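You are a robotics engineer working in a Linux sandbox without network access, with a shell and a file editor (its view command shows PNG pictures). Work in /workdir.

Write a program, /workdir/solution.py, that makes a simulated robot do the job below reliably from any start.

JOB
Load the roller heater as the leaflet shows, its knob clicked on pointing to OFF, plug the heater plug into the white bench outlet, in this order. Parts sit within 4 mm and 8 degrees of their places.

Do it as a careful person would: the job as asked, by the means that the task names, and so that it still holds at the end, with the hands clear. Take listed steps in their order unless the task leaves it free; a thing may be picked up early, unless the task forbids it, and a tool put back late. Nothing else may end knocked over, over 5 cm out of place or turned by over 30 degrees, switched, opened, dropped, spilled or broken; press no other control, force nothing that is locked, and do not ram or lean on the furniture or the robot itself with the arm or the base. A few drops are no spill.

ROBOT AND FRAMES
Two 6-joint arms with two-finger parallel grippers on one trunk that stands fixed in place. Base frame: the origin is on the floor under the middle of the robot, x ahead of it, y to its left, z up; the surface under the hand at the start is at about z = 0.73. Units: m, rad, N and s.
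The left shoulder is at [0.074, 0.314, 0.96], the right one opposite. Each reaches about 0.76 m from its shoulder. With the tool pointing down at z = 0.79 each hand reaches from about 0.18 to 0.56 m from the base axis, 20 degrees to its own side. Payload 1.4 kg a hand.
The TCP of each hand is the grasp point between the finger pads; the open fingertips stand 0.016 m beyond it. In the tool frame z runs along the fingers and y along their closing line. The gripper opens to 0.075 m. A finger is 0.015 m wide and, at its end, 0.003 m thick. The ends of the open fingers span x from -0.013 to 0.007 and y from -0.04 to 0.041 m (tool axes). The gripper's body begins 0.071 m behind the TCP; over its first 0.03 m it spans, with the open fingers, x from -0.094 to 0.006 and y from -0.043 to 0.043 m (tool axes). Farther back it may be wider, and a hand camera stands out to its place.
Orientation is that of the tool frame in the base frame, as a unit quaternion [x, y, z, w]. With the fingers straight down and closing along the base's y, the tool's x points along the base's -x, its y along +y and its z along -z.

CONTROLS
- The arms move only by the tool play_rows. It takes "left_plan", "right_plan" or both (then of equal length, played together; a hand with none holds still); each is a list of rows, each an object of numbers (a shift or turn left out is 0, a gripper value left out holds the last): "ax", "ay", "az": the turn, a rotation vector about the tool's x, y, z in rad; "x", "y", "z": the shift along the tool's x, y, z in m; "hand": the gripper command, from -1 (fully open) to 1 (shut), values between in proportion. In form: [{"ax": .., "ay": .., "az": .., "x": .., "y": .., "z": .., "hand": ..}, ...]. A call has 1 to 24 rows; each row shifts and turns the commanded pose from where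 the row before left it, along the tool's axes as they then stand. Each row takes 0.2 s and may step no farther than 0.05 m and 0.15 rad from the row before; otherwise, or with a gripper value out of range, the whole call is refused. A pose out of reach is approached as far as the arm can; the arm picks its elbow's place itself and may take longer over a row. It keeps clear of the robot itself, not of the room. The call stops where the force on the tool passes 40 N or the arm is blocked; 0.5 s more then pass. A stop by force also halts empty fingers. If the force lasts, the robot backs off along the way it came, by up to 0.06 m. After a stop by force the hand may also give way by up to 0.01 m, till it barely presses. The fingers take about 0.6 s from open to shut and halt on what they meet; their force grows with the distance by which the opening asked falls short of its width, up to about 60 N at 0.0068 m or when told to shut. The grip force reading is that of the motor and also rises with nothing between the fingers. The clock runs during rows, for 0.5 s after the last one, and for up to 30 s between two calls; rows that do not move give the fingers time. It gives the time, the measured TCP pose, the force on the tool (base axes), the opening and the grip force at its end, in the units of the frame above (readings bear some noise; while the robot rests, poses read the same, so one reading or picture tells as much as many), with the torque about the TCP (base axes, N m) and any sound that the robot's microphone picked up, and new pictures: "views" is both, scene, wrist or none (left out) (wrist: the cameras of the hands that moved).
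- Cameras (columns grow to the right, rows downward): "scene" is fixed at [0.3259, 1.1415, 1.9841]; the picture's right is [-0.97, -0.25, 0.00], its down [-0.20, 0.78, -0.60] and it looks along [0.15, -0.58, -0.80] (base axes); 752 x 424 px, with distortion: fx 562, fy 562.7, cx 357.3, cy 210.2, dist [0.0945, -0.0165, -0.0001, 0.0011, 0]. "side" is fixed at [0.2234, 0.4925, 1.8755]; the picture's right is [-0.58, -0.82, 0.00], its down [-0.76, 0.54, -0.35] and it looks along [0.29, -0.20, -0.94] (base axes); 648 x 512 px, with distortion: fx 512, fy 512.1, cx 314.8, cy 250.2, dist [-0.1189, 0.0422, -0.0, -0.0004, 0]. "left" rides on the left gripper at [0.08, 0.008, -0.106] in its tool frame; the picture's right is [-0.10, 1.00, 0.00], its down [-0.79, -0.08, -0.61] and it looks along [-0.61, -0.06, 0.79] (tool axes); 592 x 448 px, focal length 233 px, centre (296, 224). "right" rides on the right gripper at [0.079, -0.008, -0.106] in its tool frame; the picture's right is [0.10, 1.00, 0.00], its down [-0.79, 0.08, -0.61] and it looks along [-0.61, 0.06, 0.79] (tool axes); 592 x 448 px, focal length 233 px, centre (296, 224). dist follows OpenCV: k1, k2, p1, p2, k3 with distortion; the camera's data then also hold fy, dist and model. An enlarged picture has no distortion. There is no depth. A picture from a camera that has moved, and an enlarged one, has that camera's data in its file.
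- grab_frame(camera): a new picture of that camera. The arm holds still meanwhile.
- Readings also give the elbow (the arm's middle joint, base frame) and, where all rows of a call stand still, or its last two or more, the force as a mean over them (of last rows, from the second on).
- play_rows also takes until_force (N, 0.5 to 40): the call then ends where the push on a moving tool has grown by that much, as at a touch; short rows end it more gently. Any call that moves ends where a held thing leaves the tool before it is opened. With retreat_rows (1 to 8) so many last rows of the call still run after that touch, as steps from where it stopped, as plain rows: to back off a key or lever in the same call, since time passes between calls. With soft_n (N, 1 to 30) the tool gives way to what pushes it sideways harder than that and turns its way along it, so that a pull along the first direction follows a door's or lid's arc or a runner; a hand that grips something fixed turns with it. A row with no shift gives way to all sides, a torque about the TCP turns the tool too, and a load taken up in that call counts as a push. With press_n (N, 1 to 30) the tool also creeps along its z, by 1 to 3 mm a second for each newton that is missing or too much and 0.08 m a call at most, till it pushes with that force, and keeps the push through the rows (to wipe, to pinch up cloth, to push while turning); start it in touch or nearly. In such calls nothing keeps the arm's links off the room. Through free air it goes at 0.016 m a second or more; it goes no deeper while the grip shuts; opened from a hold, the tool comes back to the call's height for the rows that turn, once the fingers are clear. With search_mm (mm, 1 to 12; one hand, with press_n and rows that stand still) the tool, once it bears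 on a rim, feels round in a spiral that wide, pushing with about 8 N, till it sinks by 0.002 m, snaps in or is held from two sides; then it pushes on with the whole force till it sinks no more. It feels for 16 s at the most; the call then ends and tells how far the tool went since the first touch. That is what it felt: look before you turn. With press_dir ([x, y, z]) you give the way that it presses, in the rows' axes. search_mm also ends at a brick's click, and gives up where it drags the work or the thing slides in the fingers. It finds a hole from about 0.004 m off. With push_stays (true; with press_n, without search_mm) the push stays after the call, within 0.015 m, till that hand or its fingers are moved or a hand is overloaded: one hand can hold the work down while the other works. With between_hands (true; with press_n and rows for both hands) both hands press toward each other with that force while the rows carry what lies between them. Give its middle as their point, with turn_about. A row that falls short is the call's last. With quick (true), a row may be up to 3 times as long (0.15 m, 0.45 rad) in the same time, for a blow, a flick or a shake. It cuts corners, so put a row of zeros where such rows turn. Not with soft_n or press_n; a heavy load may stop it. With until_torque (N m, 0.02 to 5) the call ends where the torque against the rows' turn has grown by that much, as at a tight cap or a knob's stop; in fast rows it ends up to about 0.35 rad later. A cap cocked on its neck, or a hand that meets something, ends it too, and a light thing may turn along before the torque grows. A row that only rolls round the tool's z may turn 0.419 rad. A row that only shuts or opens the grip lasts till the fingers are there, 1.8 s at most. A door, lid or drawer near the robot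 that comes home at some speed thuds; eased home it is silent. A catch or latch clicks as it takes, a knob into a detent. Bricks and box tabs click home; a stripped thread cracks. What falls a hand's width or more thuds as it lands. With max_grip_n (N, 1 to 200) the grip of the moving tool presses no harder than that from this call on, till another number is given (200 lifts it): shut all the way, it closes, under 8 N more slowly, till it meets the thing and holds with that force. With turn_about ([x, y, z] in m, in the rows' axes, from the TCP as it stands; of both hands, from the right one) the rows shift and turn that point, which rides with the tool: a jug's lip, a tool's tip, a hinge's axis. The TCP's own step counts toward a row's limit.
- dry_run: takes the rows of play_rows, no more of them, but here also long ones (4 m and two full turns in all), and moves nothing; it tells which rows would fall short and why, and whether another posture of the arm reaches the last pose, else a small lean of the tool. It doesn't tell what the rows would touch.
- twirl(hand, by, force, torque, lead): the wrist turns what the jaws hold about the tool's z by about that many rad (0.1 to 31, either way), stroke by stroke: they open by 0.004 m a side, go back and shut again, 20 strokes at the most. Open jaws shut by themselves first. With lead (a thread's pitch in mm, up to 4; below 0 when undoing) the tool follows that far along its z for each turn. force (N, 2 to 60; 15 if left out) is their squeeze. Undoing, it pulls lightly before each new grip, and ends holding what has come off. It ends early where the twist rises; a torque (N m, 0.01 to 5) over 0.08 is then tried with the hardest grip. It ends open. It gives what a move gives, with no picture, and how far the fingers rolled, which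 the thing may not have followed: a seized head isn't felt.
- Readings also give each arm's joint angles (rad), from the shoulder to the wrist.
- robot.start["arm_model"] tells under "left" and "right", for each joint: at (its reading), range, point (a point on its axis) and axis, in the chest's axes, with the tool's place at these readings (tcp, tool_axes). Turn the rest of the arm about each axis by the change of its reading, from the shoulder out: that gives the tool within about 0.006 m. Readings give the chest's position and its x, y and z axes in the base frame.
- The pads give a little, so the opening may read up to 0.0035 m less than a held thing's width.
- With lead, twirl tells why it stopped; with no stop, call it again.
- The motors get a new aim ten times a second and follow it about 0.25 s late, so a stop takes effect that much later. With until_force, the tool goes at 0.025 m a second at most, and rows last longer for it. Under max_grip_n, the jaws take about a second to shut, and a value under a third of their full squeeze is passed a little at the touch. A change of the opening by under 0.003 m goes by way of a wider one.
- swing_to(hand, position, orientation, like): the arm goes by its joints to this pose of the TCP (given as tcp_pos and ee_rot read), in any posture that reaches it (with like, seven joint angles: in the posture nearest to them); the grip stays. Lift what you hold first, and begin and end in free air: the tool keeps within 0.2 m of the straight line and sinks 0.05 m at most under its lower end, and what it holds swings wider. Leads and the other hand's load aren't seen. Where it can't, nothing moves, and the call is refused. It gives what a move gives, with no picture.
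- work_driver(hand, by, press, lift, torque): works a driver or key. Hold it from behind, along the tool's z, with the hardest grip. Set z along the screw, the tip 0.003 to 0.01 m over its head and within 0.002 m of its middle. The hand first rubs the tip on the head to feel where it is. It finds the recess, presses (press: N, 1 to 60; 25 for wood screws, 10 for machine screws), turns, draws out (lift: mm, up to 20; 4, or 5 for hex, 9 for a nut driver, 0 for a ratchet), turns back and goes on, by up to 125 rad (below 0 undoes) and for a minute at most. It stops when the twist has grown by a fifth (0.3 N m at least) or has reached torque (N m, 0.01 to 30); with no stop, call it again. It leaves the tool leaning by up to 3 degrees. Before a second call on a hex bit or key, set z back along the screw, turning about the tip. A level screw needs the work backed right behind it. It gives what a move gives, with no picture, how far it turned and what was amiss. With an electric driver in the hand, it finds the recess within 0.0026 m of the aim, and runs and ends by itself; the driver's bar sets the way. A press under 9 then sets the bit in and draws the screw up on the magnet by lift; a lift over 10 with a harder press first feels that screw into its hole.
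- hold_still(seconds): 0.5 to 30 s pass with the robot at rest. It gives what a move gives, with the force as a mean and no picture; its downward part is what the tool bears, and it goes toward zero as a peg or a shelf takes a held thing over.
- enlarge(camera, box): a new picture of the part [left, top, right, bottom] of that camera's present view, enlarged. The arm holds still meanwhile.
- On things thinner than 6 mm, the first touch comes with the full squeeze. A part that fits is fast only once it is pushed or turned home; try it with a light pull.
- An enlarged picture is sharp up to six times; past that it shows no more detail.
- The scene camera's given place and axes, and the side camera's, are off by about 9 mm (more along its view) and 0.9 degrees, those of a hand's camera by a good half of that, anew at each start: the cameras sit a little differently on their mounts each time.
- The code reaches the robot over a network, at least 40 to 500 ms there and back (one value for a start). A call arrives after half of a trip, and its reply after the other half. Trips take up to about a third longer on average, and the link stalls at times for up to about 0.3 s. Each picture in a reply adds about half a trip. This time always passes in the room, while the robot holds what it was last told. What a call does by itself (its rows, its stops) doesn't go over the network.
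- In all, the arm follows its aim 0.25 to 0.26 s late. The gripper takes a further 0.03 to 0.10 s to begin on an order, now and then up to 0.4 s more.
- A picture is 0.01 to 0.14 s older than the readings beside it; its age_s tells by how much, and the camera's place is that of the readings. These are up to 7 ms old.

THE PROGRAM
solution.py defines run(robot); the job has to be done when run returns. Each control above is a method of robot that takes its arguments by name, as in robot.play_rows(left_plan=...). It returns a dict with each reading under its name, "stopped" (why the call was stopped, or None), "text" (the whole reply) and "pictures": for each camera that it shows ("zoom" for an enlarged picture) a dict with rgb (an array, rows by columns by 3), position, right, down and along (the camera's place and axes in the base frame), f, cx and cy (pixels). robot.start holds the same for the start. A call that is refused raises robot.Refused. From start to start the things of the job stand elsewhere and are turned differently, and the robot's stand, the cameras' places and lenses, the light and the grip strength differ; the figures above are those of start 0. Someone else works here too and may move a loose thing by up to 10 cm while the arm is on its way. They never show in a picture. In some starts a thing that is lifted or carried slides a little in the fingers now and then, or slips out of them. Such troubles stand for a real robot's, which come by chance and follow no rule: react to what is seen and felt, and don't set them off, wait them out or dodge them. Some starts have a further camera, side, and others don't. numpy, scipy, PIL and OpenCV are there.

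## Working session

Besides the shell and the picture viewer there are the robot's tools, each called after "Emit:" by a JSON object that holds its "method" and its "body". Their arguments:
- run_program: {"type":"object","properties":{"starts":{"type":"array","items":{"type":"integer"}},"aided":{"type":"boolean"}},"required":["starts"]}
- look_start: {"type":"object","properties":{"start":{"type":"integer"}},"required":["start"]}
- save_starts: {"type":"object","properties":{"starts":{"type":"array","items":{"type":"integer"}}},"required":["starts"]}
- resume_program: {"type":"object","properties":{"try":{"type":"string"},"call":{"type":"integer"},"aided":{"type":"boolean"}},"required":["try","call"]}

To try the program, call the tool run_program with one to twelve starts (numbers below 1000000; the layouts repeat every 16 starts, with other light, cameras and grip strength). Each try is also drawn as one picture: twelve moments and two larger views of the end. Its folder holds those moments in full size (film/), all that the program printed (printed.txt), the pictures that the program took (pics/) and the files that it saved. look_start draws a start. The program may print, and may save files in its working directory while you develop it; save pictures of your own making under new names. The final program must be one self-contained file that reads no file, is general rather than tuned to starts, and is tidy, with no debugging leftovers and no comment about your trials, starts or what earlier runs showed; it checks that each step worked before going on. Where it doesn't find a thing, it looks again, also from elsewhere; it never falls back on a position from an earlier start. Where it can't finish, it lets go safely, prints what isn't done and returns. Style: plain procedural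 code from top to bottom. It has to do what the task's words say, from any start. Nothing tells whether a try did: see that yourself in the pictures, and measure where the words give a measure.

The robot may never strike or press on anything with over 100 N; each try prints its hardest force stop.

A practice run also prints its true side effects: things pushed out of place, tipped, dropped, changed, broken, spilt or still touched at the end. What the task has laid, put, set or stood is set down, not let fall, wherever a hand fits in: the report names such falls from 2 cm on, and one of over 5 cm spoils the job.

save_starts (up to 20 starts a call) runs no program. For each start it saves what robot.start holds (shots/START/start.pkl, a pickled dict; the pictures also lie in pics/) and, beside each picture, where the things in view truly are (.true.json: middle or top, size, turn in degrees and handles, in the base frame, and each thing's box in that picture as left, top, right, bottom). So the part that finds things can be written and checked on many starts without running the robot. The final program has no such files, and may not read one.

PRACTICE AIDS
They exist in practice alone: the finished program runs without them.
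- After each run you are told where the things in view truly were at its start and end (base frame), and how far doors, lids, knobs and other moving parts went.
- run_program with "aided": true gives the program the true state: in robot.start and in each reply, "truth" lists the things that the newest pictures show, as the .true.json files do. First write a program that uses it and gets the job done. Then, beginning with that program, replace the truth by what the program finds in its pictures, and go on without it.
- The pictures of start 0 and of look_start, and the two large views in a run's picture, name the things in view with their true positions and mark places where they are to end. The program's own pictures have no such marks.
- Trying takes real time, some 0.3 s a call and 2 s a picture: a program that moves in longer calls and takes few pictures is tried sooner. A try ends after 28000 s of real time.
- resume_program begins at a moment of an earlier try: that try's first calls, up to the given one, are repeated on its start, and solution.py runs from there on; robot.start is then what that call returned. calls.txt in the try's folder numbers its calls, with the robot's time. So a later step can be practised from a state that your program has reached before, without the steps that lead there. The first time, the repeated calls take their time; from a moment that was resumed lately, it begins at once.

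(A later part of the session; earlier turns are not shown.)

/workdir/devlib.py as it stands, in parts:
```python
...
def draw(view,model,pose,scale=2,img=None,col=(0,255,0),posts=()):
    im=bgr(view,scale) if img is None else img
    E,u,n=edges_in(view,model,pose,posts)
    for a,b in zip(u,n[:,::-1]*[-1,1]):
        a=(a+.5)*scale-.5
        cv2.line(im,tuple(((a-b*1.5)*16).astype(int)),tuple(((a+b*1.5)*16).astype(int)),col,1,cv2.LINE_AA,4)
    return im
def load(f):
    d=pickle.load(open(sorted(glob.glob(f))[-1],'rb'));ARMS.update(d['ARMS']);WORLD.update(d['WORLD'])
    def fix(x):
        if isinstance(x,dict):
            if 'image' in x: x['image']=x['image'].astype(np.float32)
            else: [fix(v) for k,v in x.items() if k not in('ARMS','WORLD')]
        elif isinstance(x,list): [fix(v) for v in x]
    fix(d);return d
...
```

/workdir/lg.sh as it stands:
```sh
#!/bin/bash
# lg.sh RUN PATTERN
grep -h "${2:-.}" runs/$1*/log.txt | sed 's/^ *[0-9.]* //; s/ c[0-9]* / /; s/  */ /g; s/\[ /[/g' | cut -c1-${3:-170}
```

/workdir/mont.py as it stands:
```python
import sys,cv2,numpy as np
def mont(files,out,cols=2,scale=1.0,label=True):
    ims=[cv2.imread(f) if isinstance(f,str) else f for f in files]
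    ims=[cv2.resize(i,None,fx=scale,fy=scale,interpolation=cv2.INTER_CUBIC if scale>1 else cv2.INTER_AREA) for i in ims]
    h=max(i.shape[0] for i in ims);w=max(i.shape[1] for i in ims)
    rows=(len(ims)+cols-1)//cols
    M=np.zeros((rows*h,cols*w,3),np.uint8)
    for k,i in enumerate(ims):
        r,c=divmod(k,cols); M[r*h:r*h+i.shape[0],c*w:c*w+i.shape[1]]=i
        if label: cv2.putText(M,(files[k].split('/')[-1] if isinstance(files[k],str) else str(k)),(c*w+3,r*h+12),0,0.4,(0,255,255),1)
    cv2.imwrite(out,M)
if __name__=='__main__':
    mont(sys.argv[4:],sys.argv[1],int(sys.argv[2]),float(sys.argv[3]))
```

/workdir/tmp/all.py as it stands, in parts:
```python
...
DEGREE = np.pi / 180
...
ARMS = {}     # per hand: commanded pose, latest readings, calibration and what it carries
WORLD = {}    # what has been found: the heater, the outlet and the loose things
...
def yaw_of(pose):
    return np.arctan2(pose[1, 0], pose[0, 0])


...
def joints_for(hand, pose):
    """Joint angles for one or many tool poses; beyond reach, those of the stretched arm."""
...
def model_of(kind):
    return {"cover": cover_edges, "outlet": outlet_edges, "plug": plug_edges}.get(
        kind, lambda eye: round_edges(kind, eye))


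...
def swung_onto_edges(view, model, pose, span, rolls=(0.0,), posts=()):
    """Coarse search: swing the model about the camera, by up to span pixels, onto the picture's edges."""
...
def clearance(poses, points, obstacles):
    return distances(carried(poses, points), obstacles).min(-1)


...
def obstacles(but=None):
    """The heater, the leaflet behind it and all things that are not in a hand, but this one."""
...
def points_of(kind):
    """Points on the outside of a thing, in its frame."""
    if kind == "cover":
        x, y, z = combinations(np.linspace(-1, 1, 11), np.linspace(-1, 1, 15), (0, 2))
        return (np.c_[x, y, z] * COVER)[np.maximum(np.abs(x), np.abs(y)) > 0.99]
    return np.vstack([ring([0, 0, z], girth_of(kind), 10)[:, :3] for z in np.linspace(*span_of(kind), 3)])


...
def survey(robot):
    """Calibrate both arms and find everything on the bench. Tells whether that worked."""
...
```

Emit:
{"method": "run_program", "body": {"starts": [224,228,227,231,232,234]}}

```text
start 224: the program ran to its end; ended at 1186 s after 694 calls; force stops 0; side effects: none; picture: runs/029_start224/film.png
truly, at the start (base frame, m): large heated roller middle [0.477, 0.337, 0.761], turned -142.0 degrees; large heated roller middle [0.433, 0.075, 0.761], turned -24.0 degrees; large heated roller middle [0.508, 0.097, 0.761], turned -69.0 degrees; large heated roller middle [0.436, -0.225, 0.761], turned 172.0 degrees; medium heated roller middle [0.479, -0.094, 0.761], turned 158.0 degrees; medium heated roller middle [0.441, 0.292, 0.761], turned 103.0 degrees; medium heated roller middle [0.376, 0.279, 0.761], turned 64.0 degrees; medium heated roller middle [0.454, 0.406, 0.761], turned -67.0 degrees; small heated roller middle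 [0.417, 0.215, 0.761], turned -25.0 degrees; small heated roller middle [0.397, -0.074, 0.761], turned -104.0 degrees; small heated roller middle [0.34, 0.004, 0.761], turned -75.0 degrees; small heated roller middle [0.335, -0.125, 0.761], turned 124.0 degrees; small heated roller middle [0.365, 0.099, 0.761], turned 174.0 degrees; roller pin pot middle [0.486, 0.692, 0.752], turned 125.0 degrees; clear roller cover middle [0.648, 0.608, 0.779], turned -100.0 degrees; heat knob middle [0.381, 0.443, 0.739], turned 22.0 degrees
truly, at the end (base frame, m): large heated roller middle [0.628, 0.228, 0.803], turned 176.0 degrees; large heated roller middle [0.638, 0.282, 0.803], turned 1.0 degrees; large heated roller middle [0.648, 0.336, 0.803], turned -51.0 degrees; large heated roller middle [0.658, 0.39, 0.803], turned -152.0 degrees; medium heated roller middle [0.605, 0.4, 0.803], turned -158.0 degrees; medium heated roller middle [0.585, 0.291, 0.803], turned 94.0 degrees; medium heated roller middle [0.575, 0.237, 0.803], turned 61.0 degrees; medium heated roller middle [0.596, 0.346, 0.803], turned -85.0 degrees; small heated roller middle [0.528, 0.243, 0.803], turned -17.0 degrees; small heated roller middle [0.552, 0.369, 0.803], turned -67.0 degrees; small heated roller middle [0.544, 0.327, 0.803], turned -48.0 degrees; small heated roller middle [0.559, 0.411, 0.803], turned 170.0 degrees; small heated roller middle [0.537, 0.285, 0.803], turned 178.0 degrees; roller pin pot middle [0.612, 0.161, 0.774], turned 92.0 degrees; clear roller cover middle [0.594, 0.317, 0.815], turned -100.0 degrees; heat knob middle [0.524, 0.177, 0.775], turned -98.0 degrees
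The heater is loaded and plugged in.

start 228: the program ran to its end; ended at 943 s after 494 calls; force stops 0; side effects: none; picture: runs/029_start228/film.png
truly, at the start (base frame, m): large heated roller middle [0.375, 0.026, 0.761], turned -83.0 degrees; large heated roller middle [0.445, -0.233, 0.761], turned -51.0 degrees; large heated roller middle [0.312, -0.118, 0.761], turned -77.0 degrees; large heated roller middle [0.462, -0.085, 0.761], turned 112.0 degrees; medium heated roller middle [0.437, 0.097, 0.761], turned 95.0 degrees; medium heated roller middle [0.513, 0.07, 0.761], turned -110.0 degrees; medium heated roller middle [0.764, 0.182, 0.761], turned 42.0 degrees; medium heated roller middle [0.455, 0.228, 0.761], turned 167.0 degrees; small heated roller middle [0.444, 0.339, 0.761], turned -112.0 degrees; small heated roller middle [0.367, 0.136, 0.761], turned -93.0 degrees; small heated roller middle [0.496, -0.033, 0.761], turned 26.0 degrees; small heated roller middle [0.61, -0.225, 0.761], turned 69.0 degrees; small heated roller middle [0.485, -0.173, 0.761], turned 76.0 degrees; roller pin pot middle [0.455, 0.437, 0.752], turned -82.0 degrees; clear roller cover middle [0.647, 0.623, 0.779], turned -100.0 degrees; heat knob middle [0.434, 0.583, 0.739], turned 161.0 degrees
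truly, at the end (base frame, m): large heated roller middle [0.629, 0.228, 0.803], turned -49.0 degrees; large heated roller middle [0.658, 0.39, 0.803], turned -23.0 degrees; large heated roller middle [0.648, 0.336, 0.803], turned -29.0 degrees; large heated roller middle [0.638, 0.282, 0.803], turned 121.0 degrees; medium heated roller middle [0.595, 0.346, 0.803], turned 105.0 degrees; medium heated roller middle [0.605, 0.4, 0.803], turned -91.0 degrees; medium heated roller middle [0.576, 0.237, 0.803], turned -52.0 degrees; medium heated roller middle [0.585, 0.291, 0.803], turned 166.0 degrees; small heated roller middle [0.529, 0.242, 0.803], turned -122.0 degrees; small heated roller middle [0.537, 0.285, 0.803], turned -84.0 degrees; small heated roller middle [0.544, 0.327, 0.803], turned 55.0 degrees; small heated roller middle [0.56, 0.411, 0.803], turned 127.0 degrees; small heated roller middle [0.552, 0.37, 0.803], turned 114.0 degrees; roller pin pot middle [0.612, 0.161, 0.774], turned -93.0 degrees; clear roller cover middle [0.595, 0.317, 0.815], turned -100.0 degrees; heat knob middle [0.524, 0.177, 0.775], turned -103.0 degrees
The heater is loaded and plugged in.

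start 227: the program ran to its end; ended at 902 s after 470 calls; force stops 0; side effects: none; picture: runs/029_start227/film.png
truly, at the start (base frame, m): large heated roller middle [0.35, 0.126, 0.761], turned -117.0 degrees; large heated roller middle [0.405, 0.067, 0.761], turned 56.0 degrees; large heated roller middle [0.37, 0.195, 0.761], turned 131.0 degrees; large heated roller middle [0.287, -0.008, 0.761], turned 176.0 degrees; medium heated roller middle [0.395, -0.063, 0.761], turned 141.0 degrees; medium heated roller middle [0.379, 0.439, 0.761], turned 35.0 degrees; medium heated roller middle [0.324, -0.092, 0.761], turned -119.0 degrees; medium heated roller middle [0.469, 0.021, 0.761], turned -147.0 degrees; small heated roller middle [0.476, -0.219, 0.761], turned 164.0 degrees; small heated roller middle [0.335, 0.039, 0.761], turned 67.0 degrees; small heated roller middle [0.344, 0.261, 0.761], turned 77.0 degrees; small heated roller middle [0.264, 0.054, 0.761], turned -21.0 degrees; small heated roller middle [0.428, -0.007, 0.761], turned -108.0 degrees; roller pin pot middle [0.423, 0.714, 0.752], turned -158.0 degrees; clear roller cover middle [0.576, 0.754, 0.779], turned 135.0 degrees; heat knob middle [0.523, 0.553, 0.739], turned -62.0 degrees
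truly, at the end (base frame, m): large heated roller middle [0.603, 0.317, 0.803], turned -38.0 degrees; large heated roller middle [0.613, 0.371, 0.803], turned 135.0 degrees; large heated roller middle [0.593, 0.263, 0.803], turned 160.0 degrees; large heated roller middle [0.622, 0.425, 0.803], turned -80.0 degrees; medium heated roller middle [0.56, 0.381, 0.803], turned 170.0 degrees; medium heated roller middle [0.541, 0.273, 0.803], turned 14.0 degrees; medium heated roller middle [0.57, 0.435, 0.803], turned -70.0 degrees; medium heated roller middle [0.55, 0.327, 0.803], turned -158.0 degrees; small heated roller middle [0.524, 0.447, 0.803], turned -156.0 degrees; small heated roller middle [0.501, 0.32, 0.803], turned 96.0 degrees; small heated roller middle [0.493, 0.277, 0.803], turned 106.0 degrees; small heated roller middle [0.509, 0.362, 0.803], turned 37.0 degrees; small heated roller middle [0.517, 0.404, 0.803], turned -79.0 degrees; roller pin pot middle [0.577, 0.196, 0.774], turned 161.0 degrees; clear roller cover middle [0.56, 0.352, 0.815], turned 80.0 degrees; heat knob middle [0.488, 0.213, 0.775], turned -100.0 degrees
The heater is loaded and plugged in.

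start 231: the program ran to its end; ended at 825 s after 470 calls; force stops 0; side effects: hr lid is still touched; picture: runs/029_start231/film.png
truly, at the start (base frame, m): large heated roller middle [0.378, 0.239, 0.761], turned 96.0 degrees; large heated roller middle [0.397, 0.166, 0.761], turned 124.0 degrees; large heated roller middle [0.518, 0.016, 0.761], turned 27.0 degrees; large heated roller middle [0.502, -0.215, 0.761], turned 153.0 degrees; medium heated roller middle [0.378, 0.073, 0.761], turned -1.0 degrees; medium heated roller middle [0.432, 0.043, 0.761], turned -63.0 degrees; medium heated roller middle [0.419, -0.099, 0.761], turned 129.0 degrees; medium heated roller middle [0.441, 0.42, 0.761], turned -33.0 degrees; small heated roller middle [0.423, -0.186, 0.761], turned 52.0 degrees; small heated roller middle [0.484, -0.087, 0.761], turned 170.0 degrees; small heated roller middle [0.465, -0.008, 0.761], turned -65.0 degrees; small heated roller middle [0.424, -0.033, 0.761], turned 118.0 degrees; small heated roller middle [0.384, -0.262, 0.761], turned -89.0 degrees; roller pin pot middle [0.574, 0.446, 0.752], turned -94.0 degrees; clear roller cover middle [0.651, 0.64, 0.779], turned -83.0 degrees; heat knob middle [0.484, 0.378, 0.739], turned -112.0 degrees
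truly, at the end (base frame, m): large heated roller middle [0.628, 0.157, 0.803], turned 95.0 degrees; large heated roller middle [0.639, 0.211, 0.803], turned 123.0 degrees; large heated roller middle [0.648, 0.265, 0.803], turned 17.0 degrees; large heated roller middle [0.659, 0.319, 0.803], turned 162.0 degrees; medium heated roller middle [0.585, 0.221, 0.803], turned 16.0 degrees; medium heated roller middle [0.595, 0.275, 0.803], turned -35.0 degrees; medium heated roller middle [0.605, 0.329, 0.803], turned 169.0 degrees; medium heated roller middle [0.575, 0.167, 0.803], turned -65.0 degrees; small heated roller middle [0.552, 0.298, 0.803], turned 98.0 degrees; small heated roller middle [0.544, 0.256, 0.803], turned -165.0 degrees; small heated roller middle [0.528, 0.172, 0.803], turned -77.0 degrees; small heated roller middle [0.537, 0.214, 0.803], turned 146.0 degrees; small heated roller middle [0.56, 0.341, 0.803], turned -43.0 degrees; roller pin pot middle [0.612, 0.09, 0.774], turned -94.0 degrees; clear roller cover middle [0.216, 0.51, 0.942], turned -60.0 degrees; heat knob middle [0.524, 0.107, 0.775], turned -99.0 degrees
The left hand found no place for what it holds.
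Not in place: cover, plug

start 232: the program ran to its end; ended at 189 s after 95 calls; force stops 0; side effects: none; picture: runs/029_start232/film.png
truly, at the start (base frame, m): large heated roller middle [0.459, 0.346, 0.761], turned 177.0 degrees; large heated roller middle [0.402, 0.06, 0.761], turned 6.0 degrees; large heated roller middle [0.687, 0.092, 0.761], turned 43.0 degrees; large heated roller middle [0.511, 0.048, 0.761], turned -140.0 degrees; medium heated roller middle [0.685, -0.169, 0.761], turned 67.0 degrees; medium heated roller middle [0.39, -0.086, 0.761], turned 54.0 degrees; medium heated roller middle [0.361, -0.156, 0.761], turned -59.0 degrees; medium heated roller middle [0.505, 0.417, 0.761], turned -25.0 degrees; small heated roller middle [0.481, -0.036, 0.761], turned -66.0 degrees; small heated roller middle [0.423, 0.127, 0.761], turned -8.0 degrees; small heated roller middle [0.389, 0.258, 0.761], turned 16.0 degrees; small heated roller middle [0.44, -0.198, 0.761], turned -159.0 degrees; small heated roller middle [0.436, 0.229, 0.761], turned -37.0 degrees; roller pin pot middle [0.457, 0.454, 0.752], turned 116.0 degrees; clear roller cover middle [0.568, 0.66, 0.779], turned -92.0 degrees; heat knob middle [0.385, 0.362, 0.739], turned 123.0 degrees
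truly, at the end (base frame, m): large heated roller middle [0.459, 0.346, 0.761], turned 177.0 degrees; large heated roller middle [0.402, 0.06, 0.761], turned 6.0 degrees; large heated roller middle [0.687, 0.092, 0.761], turned 43.0 degrees; large heated roller middle [0.511, 0.048, 0.761], turned -140.0 degrees; medium heated roller middle [0.685, -0.169, 0.761], turned 67.0 degrees; medium heated roller middle [0.39, -0.086, 0.761], turned 54.0 degrees; medium heated roller middle [0.361, -0.156, 0.761], turned -59.0 degrees; medium heated roller middle [0.505, 0.417, 0.761], turned -25.0 degrees; small heated roller middle [0.481, -0.036, 0.761], turned -66.0 degrees; small heated roller middle [0.423, 0.127, 0.761], turned -8.0 degrees; small heated roller middle [0.389, 0.258, 0.761], turned 16.0 degrees; small heated roller middle [0.44, -0.198, 0.761], turned -159.0 degrees; small heated roller middle [0.436, 0.229, 0.761], turned -37.0 degrees; roller pin pot middle [0.457, 0.454, 0.752], turned 116.0 degrees; clear roller cover middle [0.568, 0.66, 0.779], turned -92.0 degrees; heat knob middle [0.385, 0.362, 0.739], turned 123.0 degrees
Not in place: large roller, large roller, large roller, large roller, medium roller, medium roller, medium roller, medium roller, small roller, small roller, small roller, small roller, small roller, knob, pot, cover, plug

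start 234: the program ran to its end; ended at 1003 s after 542 calls; force stops 0; side effects: none; picture: runs/029_start234/film.png
truly, at the start (base frame, m): large heated roller middle [0.361, -0.018, 0.761], turned -80.0 degrees; large heated roller middle [0.679, -0.143, 0.761], turned -29.0 degrees; large heated roller middle [0.513, 0.138, 0.761], turned -86.0 degrees; large heated roller middle [0.29, -0.078, 0.761], turned 144.0 degrees; medium heated roller middle [0.365, -0.157, 0.761], turned 72.0 degrees; medium heated roller middle [0.739, 0.278, 0.761], turned 134.0 degrees; medium heated roller middle [0.404, 0.309, 0.761], turned 17.0 degrees; medium heated roller middle [0.413, 0.233, 0.761], turned -7.0 degrees; small heated roller middle [0.461, 0.075, 0.761], turned 6.0 degrees; small heated roller middle [0.292, 0.066, 0.761], turned -112.0 degrees; small heated roller middle [0.488, -0.088, 0.761], turned -100.0 degrees; small heated roller middle [0.456, -0.017, 0.761], turned -102.0 degrees; small heated roller middle [0.466, 0.172, 0.761], turned -158.0 degrees; roller pin pot middle [0.391, 0.478, 0.752], turned -118.0 degrees; clear roller cover middle [0.585, 0.77, 0.779], turned -98.0 degrees; heat knob middle [0.416, 0.409, 0.739], turned -53.0 degrees
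truly, at the end (base frame, m): large heated roller middle [0.638, 0.353, 0.803], turned -50.0 degrees; large heated roller middle [0.659, 0.461, 0.803], turned 26.0 degrees; large heated roller middle [0.629, 0.299, 0.803], turned -72.0 degrees; large heated roller middle [0.648, 0.407, 0.803], turned -166.0 degrees; medium heated roller middle [0.605, 0.471, 0.803], turned 133.0 degrees; medium heated roller middle [0.595, 0.416, 0.803], turned 141.0 degrees; medium heated roller middle [0.576, 0.308, 0.803], turned 5.0 degrees; medium heated roller middle [0.586, 0.362, 0.803], turned -8.0 degrees; small heated roller middle [0.537, 0.355, 0.803], turned 26.0 degrees; small heated roller middle [0.544, 0.398, 0.803], turned -61.0 degrees; small heated roller middle [0.56, 0.482, 0.803], turned -70.0 degrees; small heated roller middle [0.552, 0.44, 0.803], turned -73.0 degrees; small heated roller middle [0.529, 0.313, 0.803], turned -138.0 degrees; roller pin pot middle [0.612, 0.231, 0.774], turned -128.0 degrees; clear roller cover middle [0.595, 0.389, 0.815], turned 80.0 degrees; heat knob middle [0.524, 0.248, 0.775], turned -102.0 degrees
The heater is loaded and plugged in.
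```

```bash
cd /workdir && python summ.py 029 | cut -c1-170; ./lg.sh 029_start232 . 150 | tail -32
```

```text
== runs/029_start224 ['1186.4', '#694', 'c103'] {'hover': (22, 0.62), 'load': (40, 0.54), 'heater': (45, 0.67), 'sits': (16, 0.69), 'over': (12, 0.58), 'outlet': (1, 0.73
   178.8 #96 large: load 0.9231 [ 5.82 -1.21 11.06 11.62 -21.36 -8.82] 36.5
   395.7 #228 medium: load 0.587 [-0.31 -0.81 1.04 1.04 27.86 -0.84] 27.9
   403.9 #233 medium: lower 0.0335 [ 1.78 0.69 39.84 -2.89 -11.21 2.26] [-0.1 -0.4 0.7]
   405.8 #234 medium: lower -0.001 [ 2.76 0.58 15.74 -3.58 -15.6 2.56] [ 0.8 -0.5 3.6]
   476.5 #281 medium: lower 0.0335 [ 1.82 -0.12 40.72 2.47 -6.98 -2.9 ] [ 0.8 -0.5 0.3]
   478.3 #282 medium: lower -0.001 [ 2.81 -0.57 14.3 0.84 -17.61 -2.76] [-2.5 -0.9 3.9]
   610.4 #367 small: load 0.6591 [-2.41 -0.23 4.12 -3.08 56.04 2.32] 23.2
   618.8 #372 small: lower -0.001 [ 4.49 -0.97 11.49 -7.02 -19.25 1.12] [ 0. -0.5 2.9]
   814.5 #492 knob: text: heard: snap
   853.9 #516 pot: relay -5.4458 left (array([0.43, 0.35, 0.73]), array([-0., 0., 1.]))
   853.9 #516 cover: approach left cover [682.57 578.21 730. ] -5.0587 60.0399
   872.3 #523 cover: astray left [ -5.89 -5.34 -29.95 -47.81 51.57 -9.02] [ 2. 1.7 -0.5]
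   873.5 #524 cover: relay -5.9153 left (array([0.43, 0.35, 0.73]), array([-0., 0., 1.]))
   873.5 #524 cover: approach left cover [682.33 579.82 730. ] -5.3277 64.1293
   879.6 #528 cover: hover 0.7111 [ 0.69 -7.46 -6.33]
   897.1 #537 cover: astray left [-0.91 31.82 -6.5 76.07 18.1 86.47] [ 1.1 2.8 -1.6]
   949.8 #569 cover: lower -0.001 [-0.66 -0.08 5.53 0.43 -7.81 -0.31] [ 0.4 0.4 -2.2]
   966.0 #578 plug: hover 0.82 [10.68 -5.16 -2.26]
   985.2 #586 plug: load 0.5833 [-0.91 0.56 -1.56 1.24 -2.36 8.77] 25.4
   1008.1 #600 plug: load 0.5902 [-0.2 0.1 0.4 8.25 -4.46 0.75] 25.4
   1031.5 #614 plug: load 0.5574 [-0.05 0.03 0.1 2.07 -1.31 0.54] 25.4
   1077.7 #642 plug: load 0.5738 [-0.03 -0.03 -0.03 -2.39 1.91 -0.78] 25.4
   1101.3 #656 plug: load 0.5625 [-1. 0.14 1.18 2.43 49.48 -0.78] 25.4
   1150.4 #680 plug: pushed 6 [ 3.09 -0.13 7.77 5.89 -9.32 -0.38] [ 5.9 -3.2 1.5]
   1157.8 #682 plug: pushed 16 [ 2.35 -3.24 0.85 2.13 -24.34 -2.75] [0.6 0.7 2.4]
   1164.7 #684 plug: pushed 18 [ 2.41 -3.02 -0.03 1.13 -32.78 -4.95] [-0.4 0.5 0.2]
   1172.7 #686 plug: pushed 22 [ 2.43 -3.06 -2.93 6.25 -40.09 -1.56] [ 1.5 -0.7 -0.8]
   1178.3 #691 plug: plugged 0.7791 0.1592
== runs/029_start227 ['901.4', '#470', 'c80'] {'hover': (17, 0.73), 'load': (21, 0.56), 'heater': (34, 0.61), 'sits': (16, 0.72), 'over': (3, 0.35), 'outlet': (1, 0.91), 
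   686.4 #365 knob: text: heard: snap
   686.4 #365 knob: pushed 7 [-0.3 -0.19 -1.06 -4.53 -9.74 -0.15] [1.3 1.5 7.5]
   731.2 #390 pot: relay -3.2306 left (array([0.37, 0.42, 0.73]), array([ 0., -0., 1.]))
   819.1 #431 plug: text: left hand out of reach, approached as far as the arm can: row 5 (row 5: joint 4 at its end (1 is at the shoulder); short by 
   828.1 #436 plug: load 0.5636 [ 0.82 0.6 -0.6 6.7 -53.86 0.49] 25.3
   879.3 #460 plug: pushed 6 [ 0.03 1.18 8.99 4.52 -2. 3.9 ] [1. 0.1 3.3]
   887.6 #462 plug: pushed 16 [ 1.25 0.2 -0.97 8.39 -5.21 -2.74] [-2.1 0.8 1.6]
   893.4 #467 plug: plugged 0.686 0.2008
== runs/029_start228 ['942.7', '#494', 'c101'] {'hover': (19, 0.68), 'load': (21, 0.6), 'heater': (33, 0.0), 'sits': (16, 0.71), 'over': (2, 0.66), 'outlet': (1, 0.84), '
   152.5 #85 : relay -4.4652 left (array([0.41, 0.29, 0.73]), array([0., 0., 1.]))
   152.5 #85 medium: approach left medium [763.26 171.26 730. ] -4.4652 61.992
   232.9 #116 large: load 0.96 [ 5.74 -0.57 11.34 6.15 -11.48 -4.09] 35.5
   527.4 #280 small: lower -0.001 [-0.91 -0.01 10.58 0.04 -0.15 0.1 ] [-2.5 0.3 4.4]
   758.9 #403 knob: text: heard: snap
   758.9 #403 knob: pushed 7 [ 0.1 0.13 -1.25 -0.75 -3.59 1.14] [ 3.9 -1.4 7.1]
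   796.7 #426 pot: relay -4.922 left (array([0.4 , 0.37, 0.73]), array([0., 0., 1.]))
   796.7 #426 cover: approach left cover [650.88 614.94 730. ] -4.3784 59.9983
   832.5 #445 cover: heater 0.0 [0. 0. 0. 0. 0. 0.]
   920.7 #484 plug: pushed 6 [ 1.14 1.67 9.52 5.84 -2.58 2.18] [ 4.5 -2.6 2.5]
   928.6 #486 plug: pushed 16 [ 1.84 0.78 -0.56 2.01 -10.54 3.62] [-0.3 1.1 1.4]
   934.2 #491 plug: plugged 0.686 0.1841
== runs/029_start231 ['825.3', '#470', 'c93'] {'hover': (16, 0.66), 'load': (15, 0.61), 'heater': (30, 0.63), 'sits': (15, 0.64)} relays 1 feel 2
   144.2 #85 : search ['small'] left (0.38, 0.08) 25
   518.1 #297 medium: load 0.6136 [ 2.19 -0.3 -4.29 0.08 3.17 -0.06] 27.6
   730.3 #422 knob: text: heard: snap
   730.3 #422 knob: pushed 7 [-0.24 -0.82 -1.91 3.35 -6.31 -2.91] [-0.8 1. 8.9]
   772.2 #449 pot: relay -3.965 left (array([0.4 , 0.29, 0.73]), array([0., 0., 1.]))
   772.2 #449 cover: approach left cover [658.03 626.81 730. ] -3.3344 55.7851
== runs/029_start232 ['188.5', '#95', 'c35'] {} relays 0 feel 0
== runs/029_start234 ['1002.5', '#542', 'c98'] {'hover': (21, 0.5), 'load': (22, 0.51), 'heater': (32, 0.59), 'sits': (16, 0.66), 'over': (2, 0.66), 'outlet': (1, 0.78), 
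   296.6 #158 large: lower 0.0335 [-0.42 -0.16 39.61 2.61 -7.01 -2.18] [ 0.4 0.9 -0.3]
   298.7 #159 large: lower -0.001 [-0.41 0.12 5.15 3.85 -6.55 1.06] [-0.8 -0.8 -0.1]
   740.8 #405 knob: text: heard: snap
   740.8 #405 knob: pushed 7 [ 0.77 -0.02 -2.07 0.7 -8.72 -4.34] [ 1.1 -0.2 9.3]
   779.7 #430 pot: relay -7.9568 left (array([0.37, 0.05, 0.73]), array([-0., -0., 1.]))
   779.7 #430 cover: approach left cover [581.78 775.57 730. ] -7.9568 67.7663
   790.8 #434 cover: hover 0.5 [-0.33 -0.61 -2.02]
   853.2 #464 cover: load 0.5075 [ 7.55 -1.29 -1.11 -1.13 20.9 -0.14] 69.5
   866.2 #473 cover: hover 0.7363 [ 9.13 1.35 -2.13]
   890.4 #487 cover: lower -0.001 [ 0.35 0.24 6.24 1.11 -15.06 -2.43] [-0.4 -0.5 -1.3]
   981.4 #532 plug: pushed 6 [ 0.09 -1.21 9.23 5.24 1.34 1.35] [ 3.7 -1.3 2.4]
   989.5 #534 plug: pushed 16 [ 1.23 -0.59 -1.15 5.14 -9.47 7.53] [0.2 0.5 1.9]
   995.0 #539 plug: plugged 0.6395 0.1874
#11 sight left True 0.9012 [1.11 0.1 3.09 8.25 -23.23 23.84]
#14 sight left True 0.9017 [1.48 -0.18 0.1 -1.23 -3.17 -0.96]
#17 sight left True 0.9387 [0.67 0.66 0.36 1.77 -4. 0.11]
#20 sight left False 0.8674 [0.11 -1. 1.58 1.72 1.18 4.01]
#23 sight left False 0.9421 [3.97 -0.93 0.92 -1.21 0.44 0.83]
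#26 sight left False 0.8369 [-0.09 0.11 0.88 -0.38 2.09 -0.55]
#29 sight left False 0.9194 [-0.54 -1.17 -0.73 -1.1 -0.82 0.7 ]
#32 sight left False 0.8855 [-1.53 -0.21 0.01 -1.66 2.06 0.22]
#35 sight left False 0.7114 [-0.33 0.12 0.9 2.14 0.01 3.84]
#61 sight right True 0.3305 [20.04 2.76 27.85 83.54 -68.21 -32.24]
#64 sight right True 0.3253 [11.74 4.13 10.95 38.03 6.05 -36.24]
#67 sight right True 0.2741 [13.15 -7.57 18.55 28.29 -42.28 -50.29]
#70 sight right True 0.25 [1.65 -3.27 21.87 60.42 -26.01 -60.08]
#73 sight right True 0.3788 [13.55 13.64 34.76 72.08 -28.72 -9.24]
#76 sight right True 0.1834 [16.2 -5.13 14. 49.54 8.58 -83.9 ]
#79 sight right True 0.4557 [11.31 19.67 27.82 74.29 -50.83 -41.89]
#82 sight right True 0.203 [8.26 -2.75 19. 45.39 -45.46 -26.56]
#95 end
```

```bash
cd /workdir && cat > t45.py <<'EOF'
exec(open('devlib.py').read())
d=load('runs/029_start232/d*survey.pkl');V=[v for v in d['views'] if v and v['hand']=='right'][:8]
ims=[]
for v in V[:6]:
    p=swung_onto_edges(v,heater_edges,WORLD['heater'],2*int(.07*v['f']),np.arange(-8,9,4)*DEGREE)
    im=draw(v,heater_edges,WORLD['heater'],1,None,(0,0,255));ims.append(draw(v,heater_edges,p,1,im)[::-1,::-1]);print(v['f'])
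mont(ims,'tmp/a.png',3,1)
EOF
python t45.py; ./lg.sh 029_start231 . 190 | sed -n '/approach left cover/,$p' | head -50
```

```text
596.8
513.0
458.0
511.1
618.8
503.6
#449 approach left cover [658.03 626.81 730. ] -3.3344 55.7851
#453 hover 0.6629 [0.58 0.49 -0.4 ]
#454 settle left 0 [3.94 2.51 -1.98 4.44 11.7 -2.8 ]
#455 settle left 1 [-1.38 -1.4 -3.16 2.12 7.09 -0.56]
#456 settle left 2 [2.65 0.3 8.48 5.91 -10.17 -3.34]
#457 settle left 3 [-1.5 -1.9 -3.13 -3.06 2.59 2.02]
#458 settle left 0 [-1.73 -1.67 -5.89 -6.27 9.53 2.8 ]
#459 settle left 1 [1.33 0.07 1.04 0.87 -4.12 2.35]
#460 settle left 2 [-1.46 -1.25 -3.5 -2.22 2.6 2.11]
#461 settle left 3 [-0.81 -0.79 2.47 -5.18 5.21 3.45]
#462 grip 69.8 69.6 [1.02 1.08 -2.78 5.31 -9.47 1.36]
#462 tool_for -0.0426
#463 tool_for -0.6591
#463 tool_for -0.6591
#464 tool_for -0.3272
#464 tool_for -0.3272
#465 tool_for -0.9117
#465 tool_for -0.9117
#466 tool_for -0.6591
#466 tool_for -0.6591
#467 tool_for -0.3272
#467 tool_for -0.3272
#468 tool_for -0.9117
#468 tool_for -0.9117
#470 end
```

View /workdir/tmp/a.png

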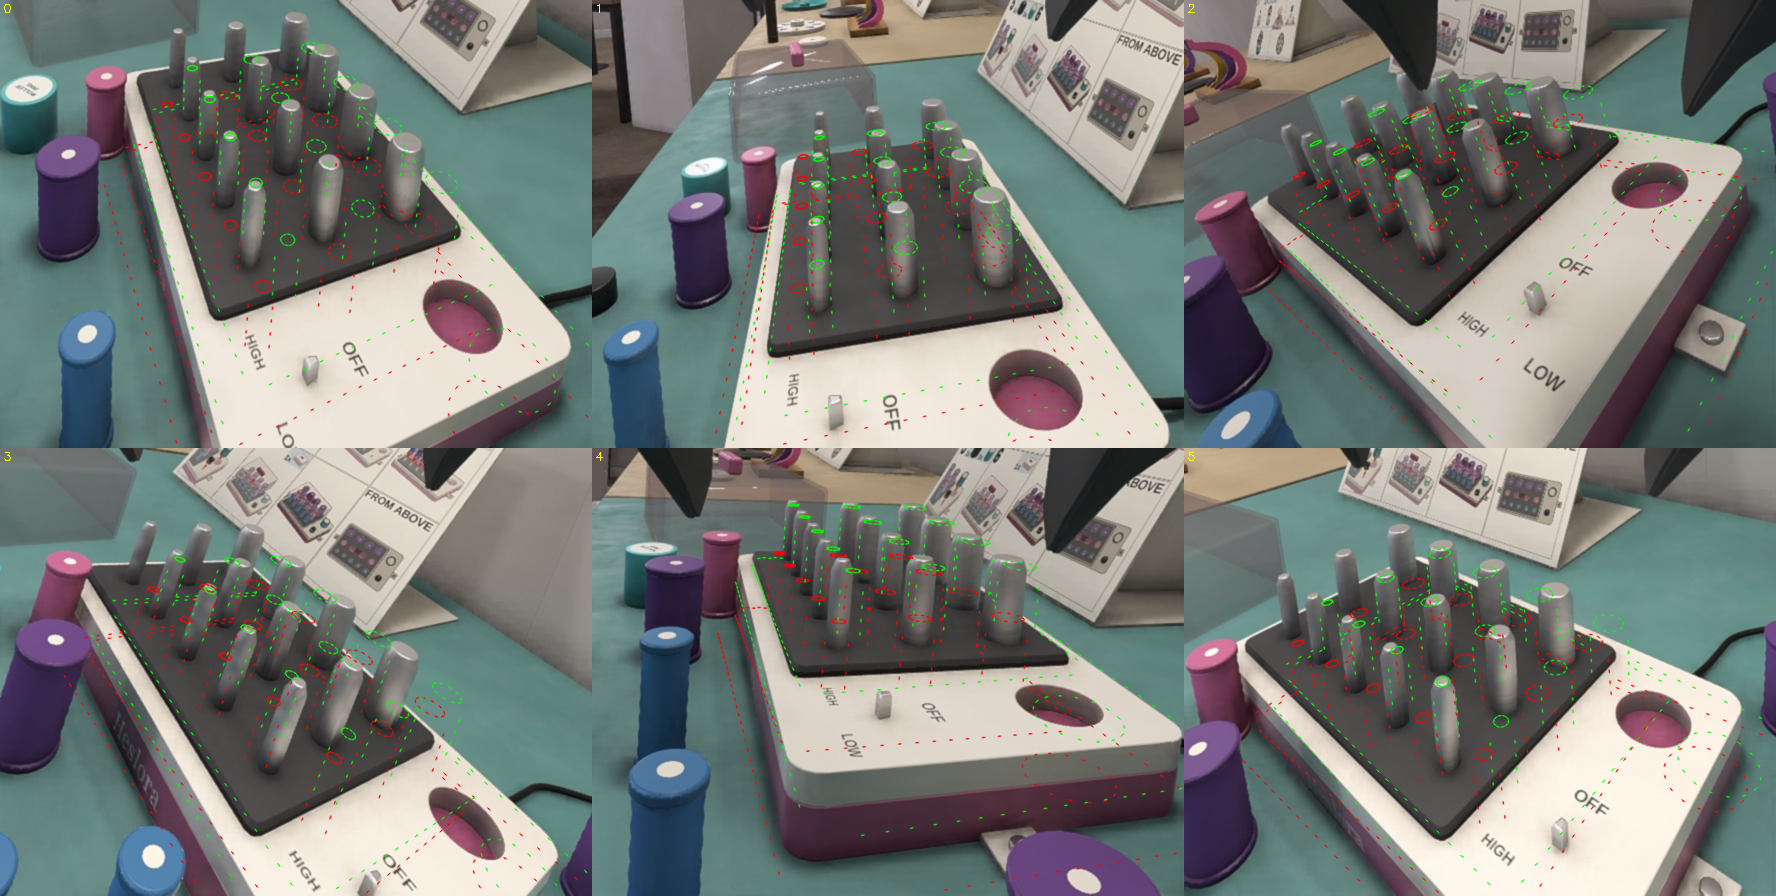

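```bash
cd /workdir && for r in 029_start224 029_start228 029_start227 029_start234 027_start210; do echo == $r; ./lg.sh $r . 120 | sed -n '/approach left cover/,/approach right plug/p' | grep -v tool_for | head -32; done; tail -12 runs/029_start231/calls.txt
```

```text
== 029_start224
#516 approach left cover [682.57 578.21 730. ] -5.0587 60.0399
#519 hover 0.6154 [-0.24 1.61 -2.67]
#520 settle left 0 [0.85 3.16 10.92 13.83 -15.8 4.03]
#521 settle left 1 [1.25 0.69 10.72 7.66 -15.11 2.64]
#522 settle left 2 [-0.65 -1.04 3.49 5.59 0.49 1.97]
#523 astray left [-5.89 -5.34 -29.95 -47.81 51.57 -9.02] [2. 1.7 -0.5]
#523 settle left 3 [4.61 2.46 12.83 25.63 -31.26 3.21]
#524 load_part cover -5.3277
#524 relay -5.9153 left (array([0.43, 0.35, 0.73]), array([-0., 0., 1.]))
#524 approach left cover [682.33 579.82 730. ] -5.3277 64.1293
#525 renew [6.28 2.08 20.44 36.54 -39.8 -7.41]
#526 renewed [2.04 -1.48 7.84 7.78 -9.09 -5.04]
#528 hover 0.7111 [0.69 -7.46 -6.33]
#529 settle left 0 [1.4 -2.74 -7.78 -4.27 11.14 4.17]
#530 settle left 1 [-1.39 0.84 -2.41 -2.49 1.38 -3.69]
#531 settle left 2 [-0.62 1.34 0.91 -1.77 -0.53 -3.29]
#532 settle left 3 [-0.6 1.39 0.68 0.41 -3.7 -2.29]
#533 settle left 0 [-0.31 1.92 2.93 3.44 -8.74 2.71]
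#534 settle left 1 [-1.03 0.29 2.34 0.32 -3.77 -2.29]
#535 settle left 2 [0.14 -0.33 0.52 0.28 -3.01 5.08]
#536 grip 69.7 69.6 [-0.1 0.44 -0.51 -1.41 3.12 -3.21]
#537 astray left [-0.91 31.82 -6.5 76.07 18.1 86.47] [1.1 2.8 -1.6]
#537 renew [-0.91 31.82 -6.5 76.07 18.1 86.47]
#538 renewed [-0.91 31.82 -6.6 76.07 18.1 86.47]
#541 load 0.5385 [1.11 0. -1.1 -1.51 3.93 1.6 ] 70.0
#543 settle left 0 [4.91 1.29 6.42 6.36 -33.12 -2.44]
#544 settle left 1 [4.44 0.44 4.89 -1.57 -30.32 -1.81]
#545 settle left 2 [0.62 0.36 1.55 1.87 -10.24 1.65]
#546 set down [3.12 -0.63 -0.4 -5.53 -12.92 -1.55] [0.1 -0.1 -0.6]
#548 load_part cover -1.3822
#548 approach left cover [416.11 295.94 730. ] -1.3822 36.0
#551 hover 0.7849 [-1.5 0.35 -0.16]
== 029_start228
#426 approach left cover [650.88 614.94 730. ] -4.3784 59.9983
#429 hover 0.6818 [2.64 -1.19 -2.47]
#430 settle left 0 [0.43 -1.42 -5.06 2.45 15.03 -7.41]
#431 settle left 1 [0.03 0.94 -0.91 -1.8 2.57 2. ]
#432 settle left 0 [-0.42 0.62 -1.13 -1.05 -0.21 1.09]
#433 grip 69.7 69.6 [1.67 -0.5 1.13 1.48 -6.96 -3.02]
#436 load 0.863 [-0.13 0.01 0.6 2.29 7.44 -2.46] 69.7
#436 heater 0.5556 [-0.68 -1.45 -0.07 -0.16 0.03 -0.1 ]
#437 settle left 0 [8.79 -1.96 12.1 7.11 -40.27 -2.02]
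#438 settle left 1 [-0.31 0.56 2.45 -2.61 -10.48 -2.29]
#439 lower 0.054 [-0.58 -1.12 50.32 1.95 14.86 3.91] [0.9 1. -2.5]
#440 lower -0.001 [1.88 -1.35 3.6 4.43 -4.8 1.71] [-0.8 0.8 2.3]
#445 heater 0.0 [0. 0. 0. 0. 0. 0.]
#445 sits 0.7381 [1.71 -1.16 -0.55 -1.46 -22.1 16.87]
#445 approach right plug [601.8 -130.66 743.8 ] -0.3255 44.9907
== 029_start227
#390 approach left cover [581.49 745.4 730. ] -2.9267 51.771
#394 hover 0.7253 [0.76 0.62 -0.63]
#395 settle left 0 [-0.85 0.93 -7.57 -2.38 15.21 1.91]
#396 settle left 1 [0.65 1.17 1.55 0.73 1.97 1.55]
#397 settle left 2 [-0.43 -0.31 -1.12 -1.82 3.76 0.37]
#398 settle left 0 [-0.36 -0.34 -0.95 -1.18 2.11 0.09]
#399 grip 69.6 69.6 [0.79 1.03 0.83 1.15 -2.1 -0.09]
#402 load 0.7606 [-0.71 0.02 1.37 3.88 -1.87 2.02] 69.6
#402 heater 0.8421 [-1.07 -1.96 1.05 -0.74 0.25 -0.17]
#403 settle left 0 [8.34 -2.45 8.44 3.31 -29.86 -5.67]
#404 settle left 1 [2.64 1.35 1.7 1.55 -13.46 0.73]
#405 settle left 2 [-1.33 0.74 -0.56 3.3 -5.69 -3.15]
#406 settle left 3 [-0.09 0.71 1.91 -2.16 -6.92 2.34]
#407 lower 0.054 [-0.6 -1. 52.9 1.12 5.07 -1.58] [0.7 -0.1 -1.8]
#408 lower -0.001 [0.95 -1.13 3.55 2.45 -7.25 -2.68] [-0.1 0.2 2.1]
#413 heater 0.6667 [-1.65 -1.49 0.54 -1.02 0.26 -0.29]
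#413 sits 0.7701 [0.14 1.42 0.25 11.92 -5.92 22.31]
#413 approach right plug [535.42 -84.41 743.8 ] -0.4479 44.9869
== 029_start234
#430 approach left cover [581.78 775.57 730. ] -7.9568 67.7663
#434 hover 0.5 [-0.33 -0.61 -2.02]
#436 settle left 0 [0.26 1.73 -6.96 -4.74 17.7 -4.26]
#437 settle left 1 [0.33 1.32 2.25 4. -2.54 -0.22]
#438 grip 15.9 15.0 [-0.23 -1.21 -1.95 -2.92 1.29 -0.48]
#442 load 0.64 [-0.04 0.31 -0.74 -3.38 22.21 -9.42] 15.9
#444 settle left 0 [3.61 -2.63 7.31 -17.93 -22.06 -19.03]
#445 settle left 1 [2.69 -0.56 6.23 -12.57 -21.74 -6.82]
#446 settle left 2 [-0.39 1.2 0.41 2.57 -1.98 1.1 ]
#447 set down [1.62 -3.17 2.38 -16.42 -10.44 -10.29] [-0.8 0. 2.2]
#449 load_part cover -1.8051
#449 approach left cover [374.04 47.32 730. ] -1.8051 36.0
#453 hover 0.6444 [-2.02 -0.94 -1.78]
#454 settle left 0 [-0.95 1.27 -1.72 4.05 11.87 -8.73]
#455 settle left 1 [-0.13 1.32 -1.52 2.32 7.13 1.68]
#456 settle left 2 [-0.33 1.46 -1.52 2.64 5.25 2.39]
#457 settle left 3 [0.85 -0.02 0.27 1.61 0.63 1.89]
#458 settle left 0 [0.33 -0.22 -0.07 1.82 0.82 1.89]
#459 grip 69.5 69.6 [-0.1 0.26 -0.33 0.02 -0.49 -0.81]
#464 load 0.5075 [7.55 -1.29 -1.11 -1.13 20.9 -0.14] 69.5
#466 settle left 0 [8.89 3.69 5.32 1.76 -22.24 -5.78]
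#467 settle left 1 [-0.74 -0.29 0.33 -4.74 -9.4 -2.12]
#468 set down [3.59 0.8 1.2 1.71 -5.02 1.64] [-1.3 -0.4 2.3]
#470 load_part cover -1.4145
#470 approach left cover [378.88 310.33 730. ] -1.4145 36.0
#473 hover 0.7363 [9.13 1.35 -2.13]
#474 settle left 0 [0.03 2.76 -0.93 5.08 16.54 -4.94]
#475 settle left 1 [-0.71 0.72 0.66 1.61 4.19 -0.03]
#476 settle left 2 [-0.46 -0.08 -2.03 -0.26 4.28 -0.64]
#477 settle left 0 [0.14 -0.68 -0.03 -3.42 -3.11 -2.49]
#478 grip 69.5 69.6 [-0.01 0.15 0.33 -1.23 -0.34 0.07]
#481 load 0.619 [0.65 -1.37 -1.03 -10.39 12.44 -2.38] 69.5
== 027_start210
#418 approach left cover [631.48 550.52 729.03] -2.183 47.9421
#421 hover 0.7303 [0.04 1.02 -1.85]
#422 settle left 0 [-2.52 3.27 -3.3 -2.34 18.47 3.2 ]
#423 settle left 1 [-0.67 1.47 -1.22 0.74 5.64 3.32]
#424 settle left 2 [0.11 -0.51 1.98 0.78 -1.47 1.5 ]
#425 settle left 0 [0.69 -0.61 1.04 1.35 -3.33 -0.2 ]
#426 grip 69.7 69.6 [-0.49 0.62 -0.95 -3.17 3.51 -0.59]
#430 load 0.6857 [-0.75 0.25 1.3 -0.69 -3.88 2.75] 69.7
#432 settle left 0 [5.87 2.28 9.83 -1.32 -20.09 -2.13]
#433 settle left 1 [1.87 -0.72 3.9 0.12 -14.11 -3.34]
#434 set down [1.78 0.34 -1.7 -1.67 -3.86 0.67] [-0.8 0.2 1.3]
#436 load_part cover -1.3172
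#436 approach left cover [401.93 303.6 730. ] -1.3172 36.0
#439 hover 0.828 [-0.12 0.46 -2.74]
#440 settle left 0 [-1.36 1.24 1.95 3.67 16.37 -4.26]
#441 settle left 1 [-1.48 0.39 0.23 -3.71 0.63 3.7 ]
#442 settle left 2 [1.12 0.22 0.63 -4.86 2.63 1.19]
#443 settle left 3 [-0.59 0.37 -0.16 0.84 2.22 5.19]
#444 settle left 0 [0.41 0.43 -0.59 0.82 2.71 4.75]
#445 grip 69.7 69.6 [-0.43 0.13 0.59 0.59 -0.85 0.82]
#448 load 0.6866 [0.13 -0. -0.03 0.78 8.24 1.23] 69.7
#448 heater 0.9231 [-0.12 -0.14 0.18 0.01 -0.31 -0.84]
#449 settle left 0 [7.31 -0.68 16.32 -1.63 -37.52 -4.31]
#453 load 0.7313 [-0.65 0.16 0.66 -0.2 -7.77 -4.33] 69.7
#455 settle left 0 [5.59 0.33 8.49 -1.29 -22.92 -0.62]
#456 settle left 1 [0.21 0.38 1.67 -0.21 -8.76 0.24]
#457 set down [0.51 -0.78 -2.29 -2.47 -1.93 1.27] [-0.1 0.2 1.3]
#459 load_part cover -1.3172
#459 approach left cover [401.93 303.6 730. ] -1.3172 36.0
#462 hover 0.8261 [-1.05 -1.18 -2.83]
#463 settle left 0 [-1.21 0.08 1.76 -1.14 16.78 4.13]
#464 settle left 1 [-0.62 0.2 1.04 2.59 -0.62 -1.92]
459 792.2 s play_rows
460 793.8 s play_rows
461 795.4 s play_rows
462 797.0 s play_rows
463 802.3 s play_rows
464 807.9 s play_rows
465 810.0 s play_rows
466 812.4 s play_rows
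467 816.6 s play_rows
468 818.6 s play_rows
469 821.1 s play_rows
470 825.3 s play_rows
```

```bash
cd /workdir && cat > t46.py <<'EOF'
exec(open('devlib.py').read())
d=load('runs/029_start224/d0541_load.pkl');v=d['view']
a=ARMS['left'];print('tool',v['tool'],'cover',d['pose'],yaw_of(d['pose'])/DEGREE,'joints',joints_for('left',a['read']),joints_for('left',a['command']),WORLD['heater'][:3,3])
print(clearance(d['pose'][None],points_of('cover'),obstacles()))
im=draw(v,model_of('cover'),d['pose'],2);cv2.imwrite('tmp/a.png',im[::-1,::-1])
EOF
python t46.py; sed -n 535,544p runs/029_start224/calls.txt
```

```text
tool [[-0.474  0.226  0.851  0.401]
 [ 0.098  0.974 -0.204  0.296]
 [-0.875 -0.014 -0.484  0.883]
 [ 0.     0.     0.     1.   ]] cover [[ 0.973  0.225  0.056  0.401]
 [-0.226  0.974 -0.001  0.295]
 [-0.055 -0.011  0.998  0.787]
 [ 0.     0.     0.     1.   ]] -13.057527070333984 joints [ 0.177 -0.154  0.355 -0.451 -0.331  0.149] [ 0.182 -0.158  0.36  -0.496 -0.34   0.149] [0.62  0.289 0.729]
[0.03]
535 891.4 s play_rows
536 892.6 s play_rows
537 897.1 s play_rows
538 898.0 s swing_to
539 904.3 s play_rows
540 905.5 s hold_still
541 905.6 s grab_frame
542 907.5 s play_rows
543 909.9 s play_rows
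544 911.6 s play_rows
```

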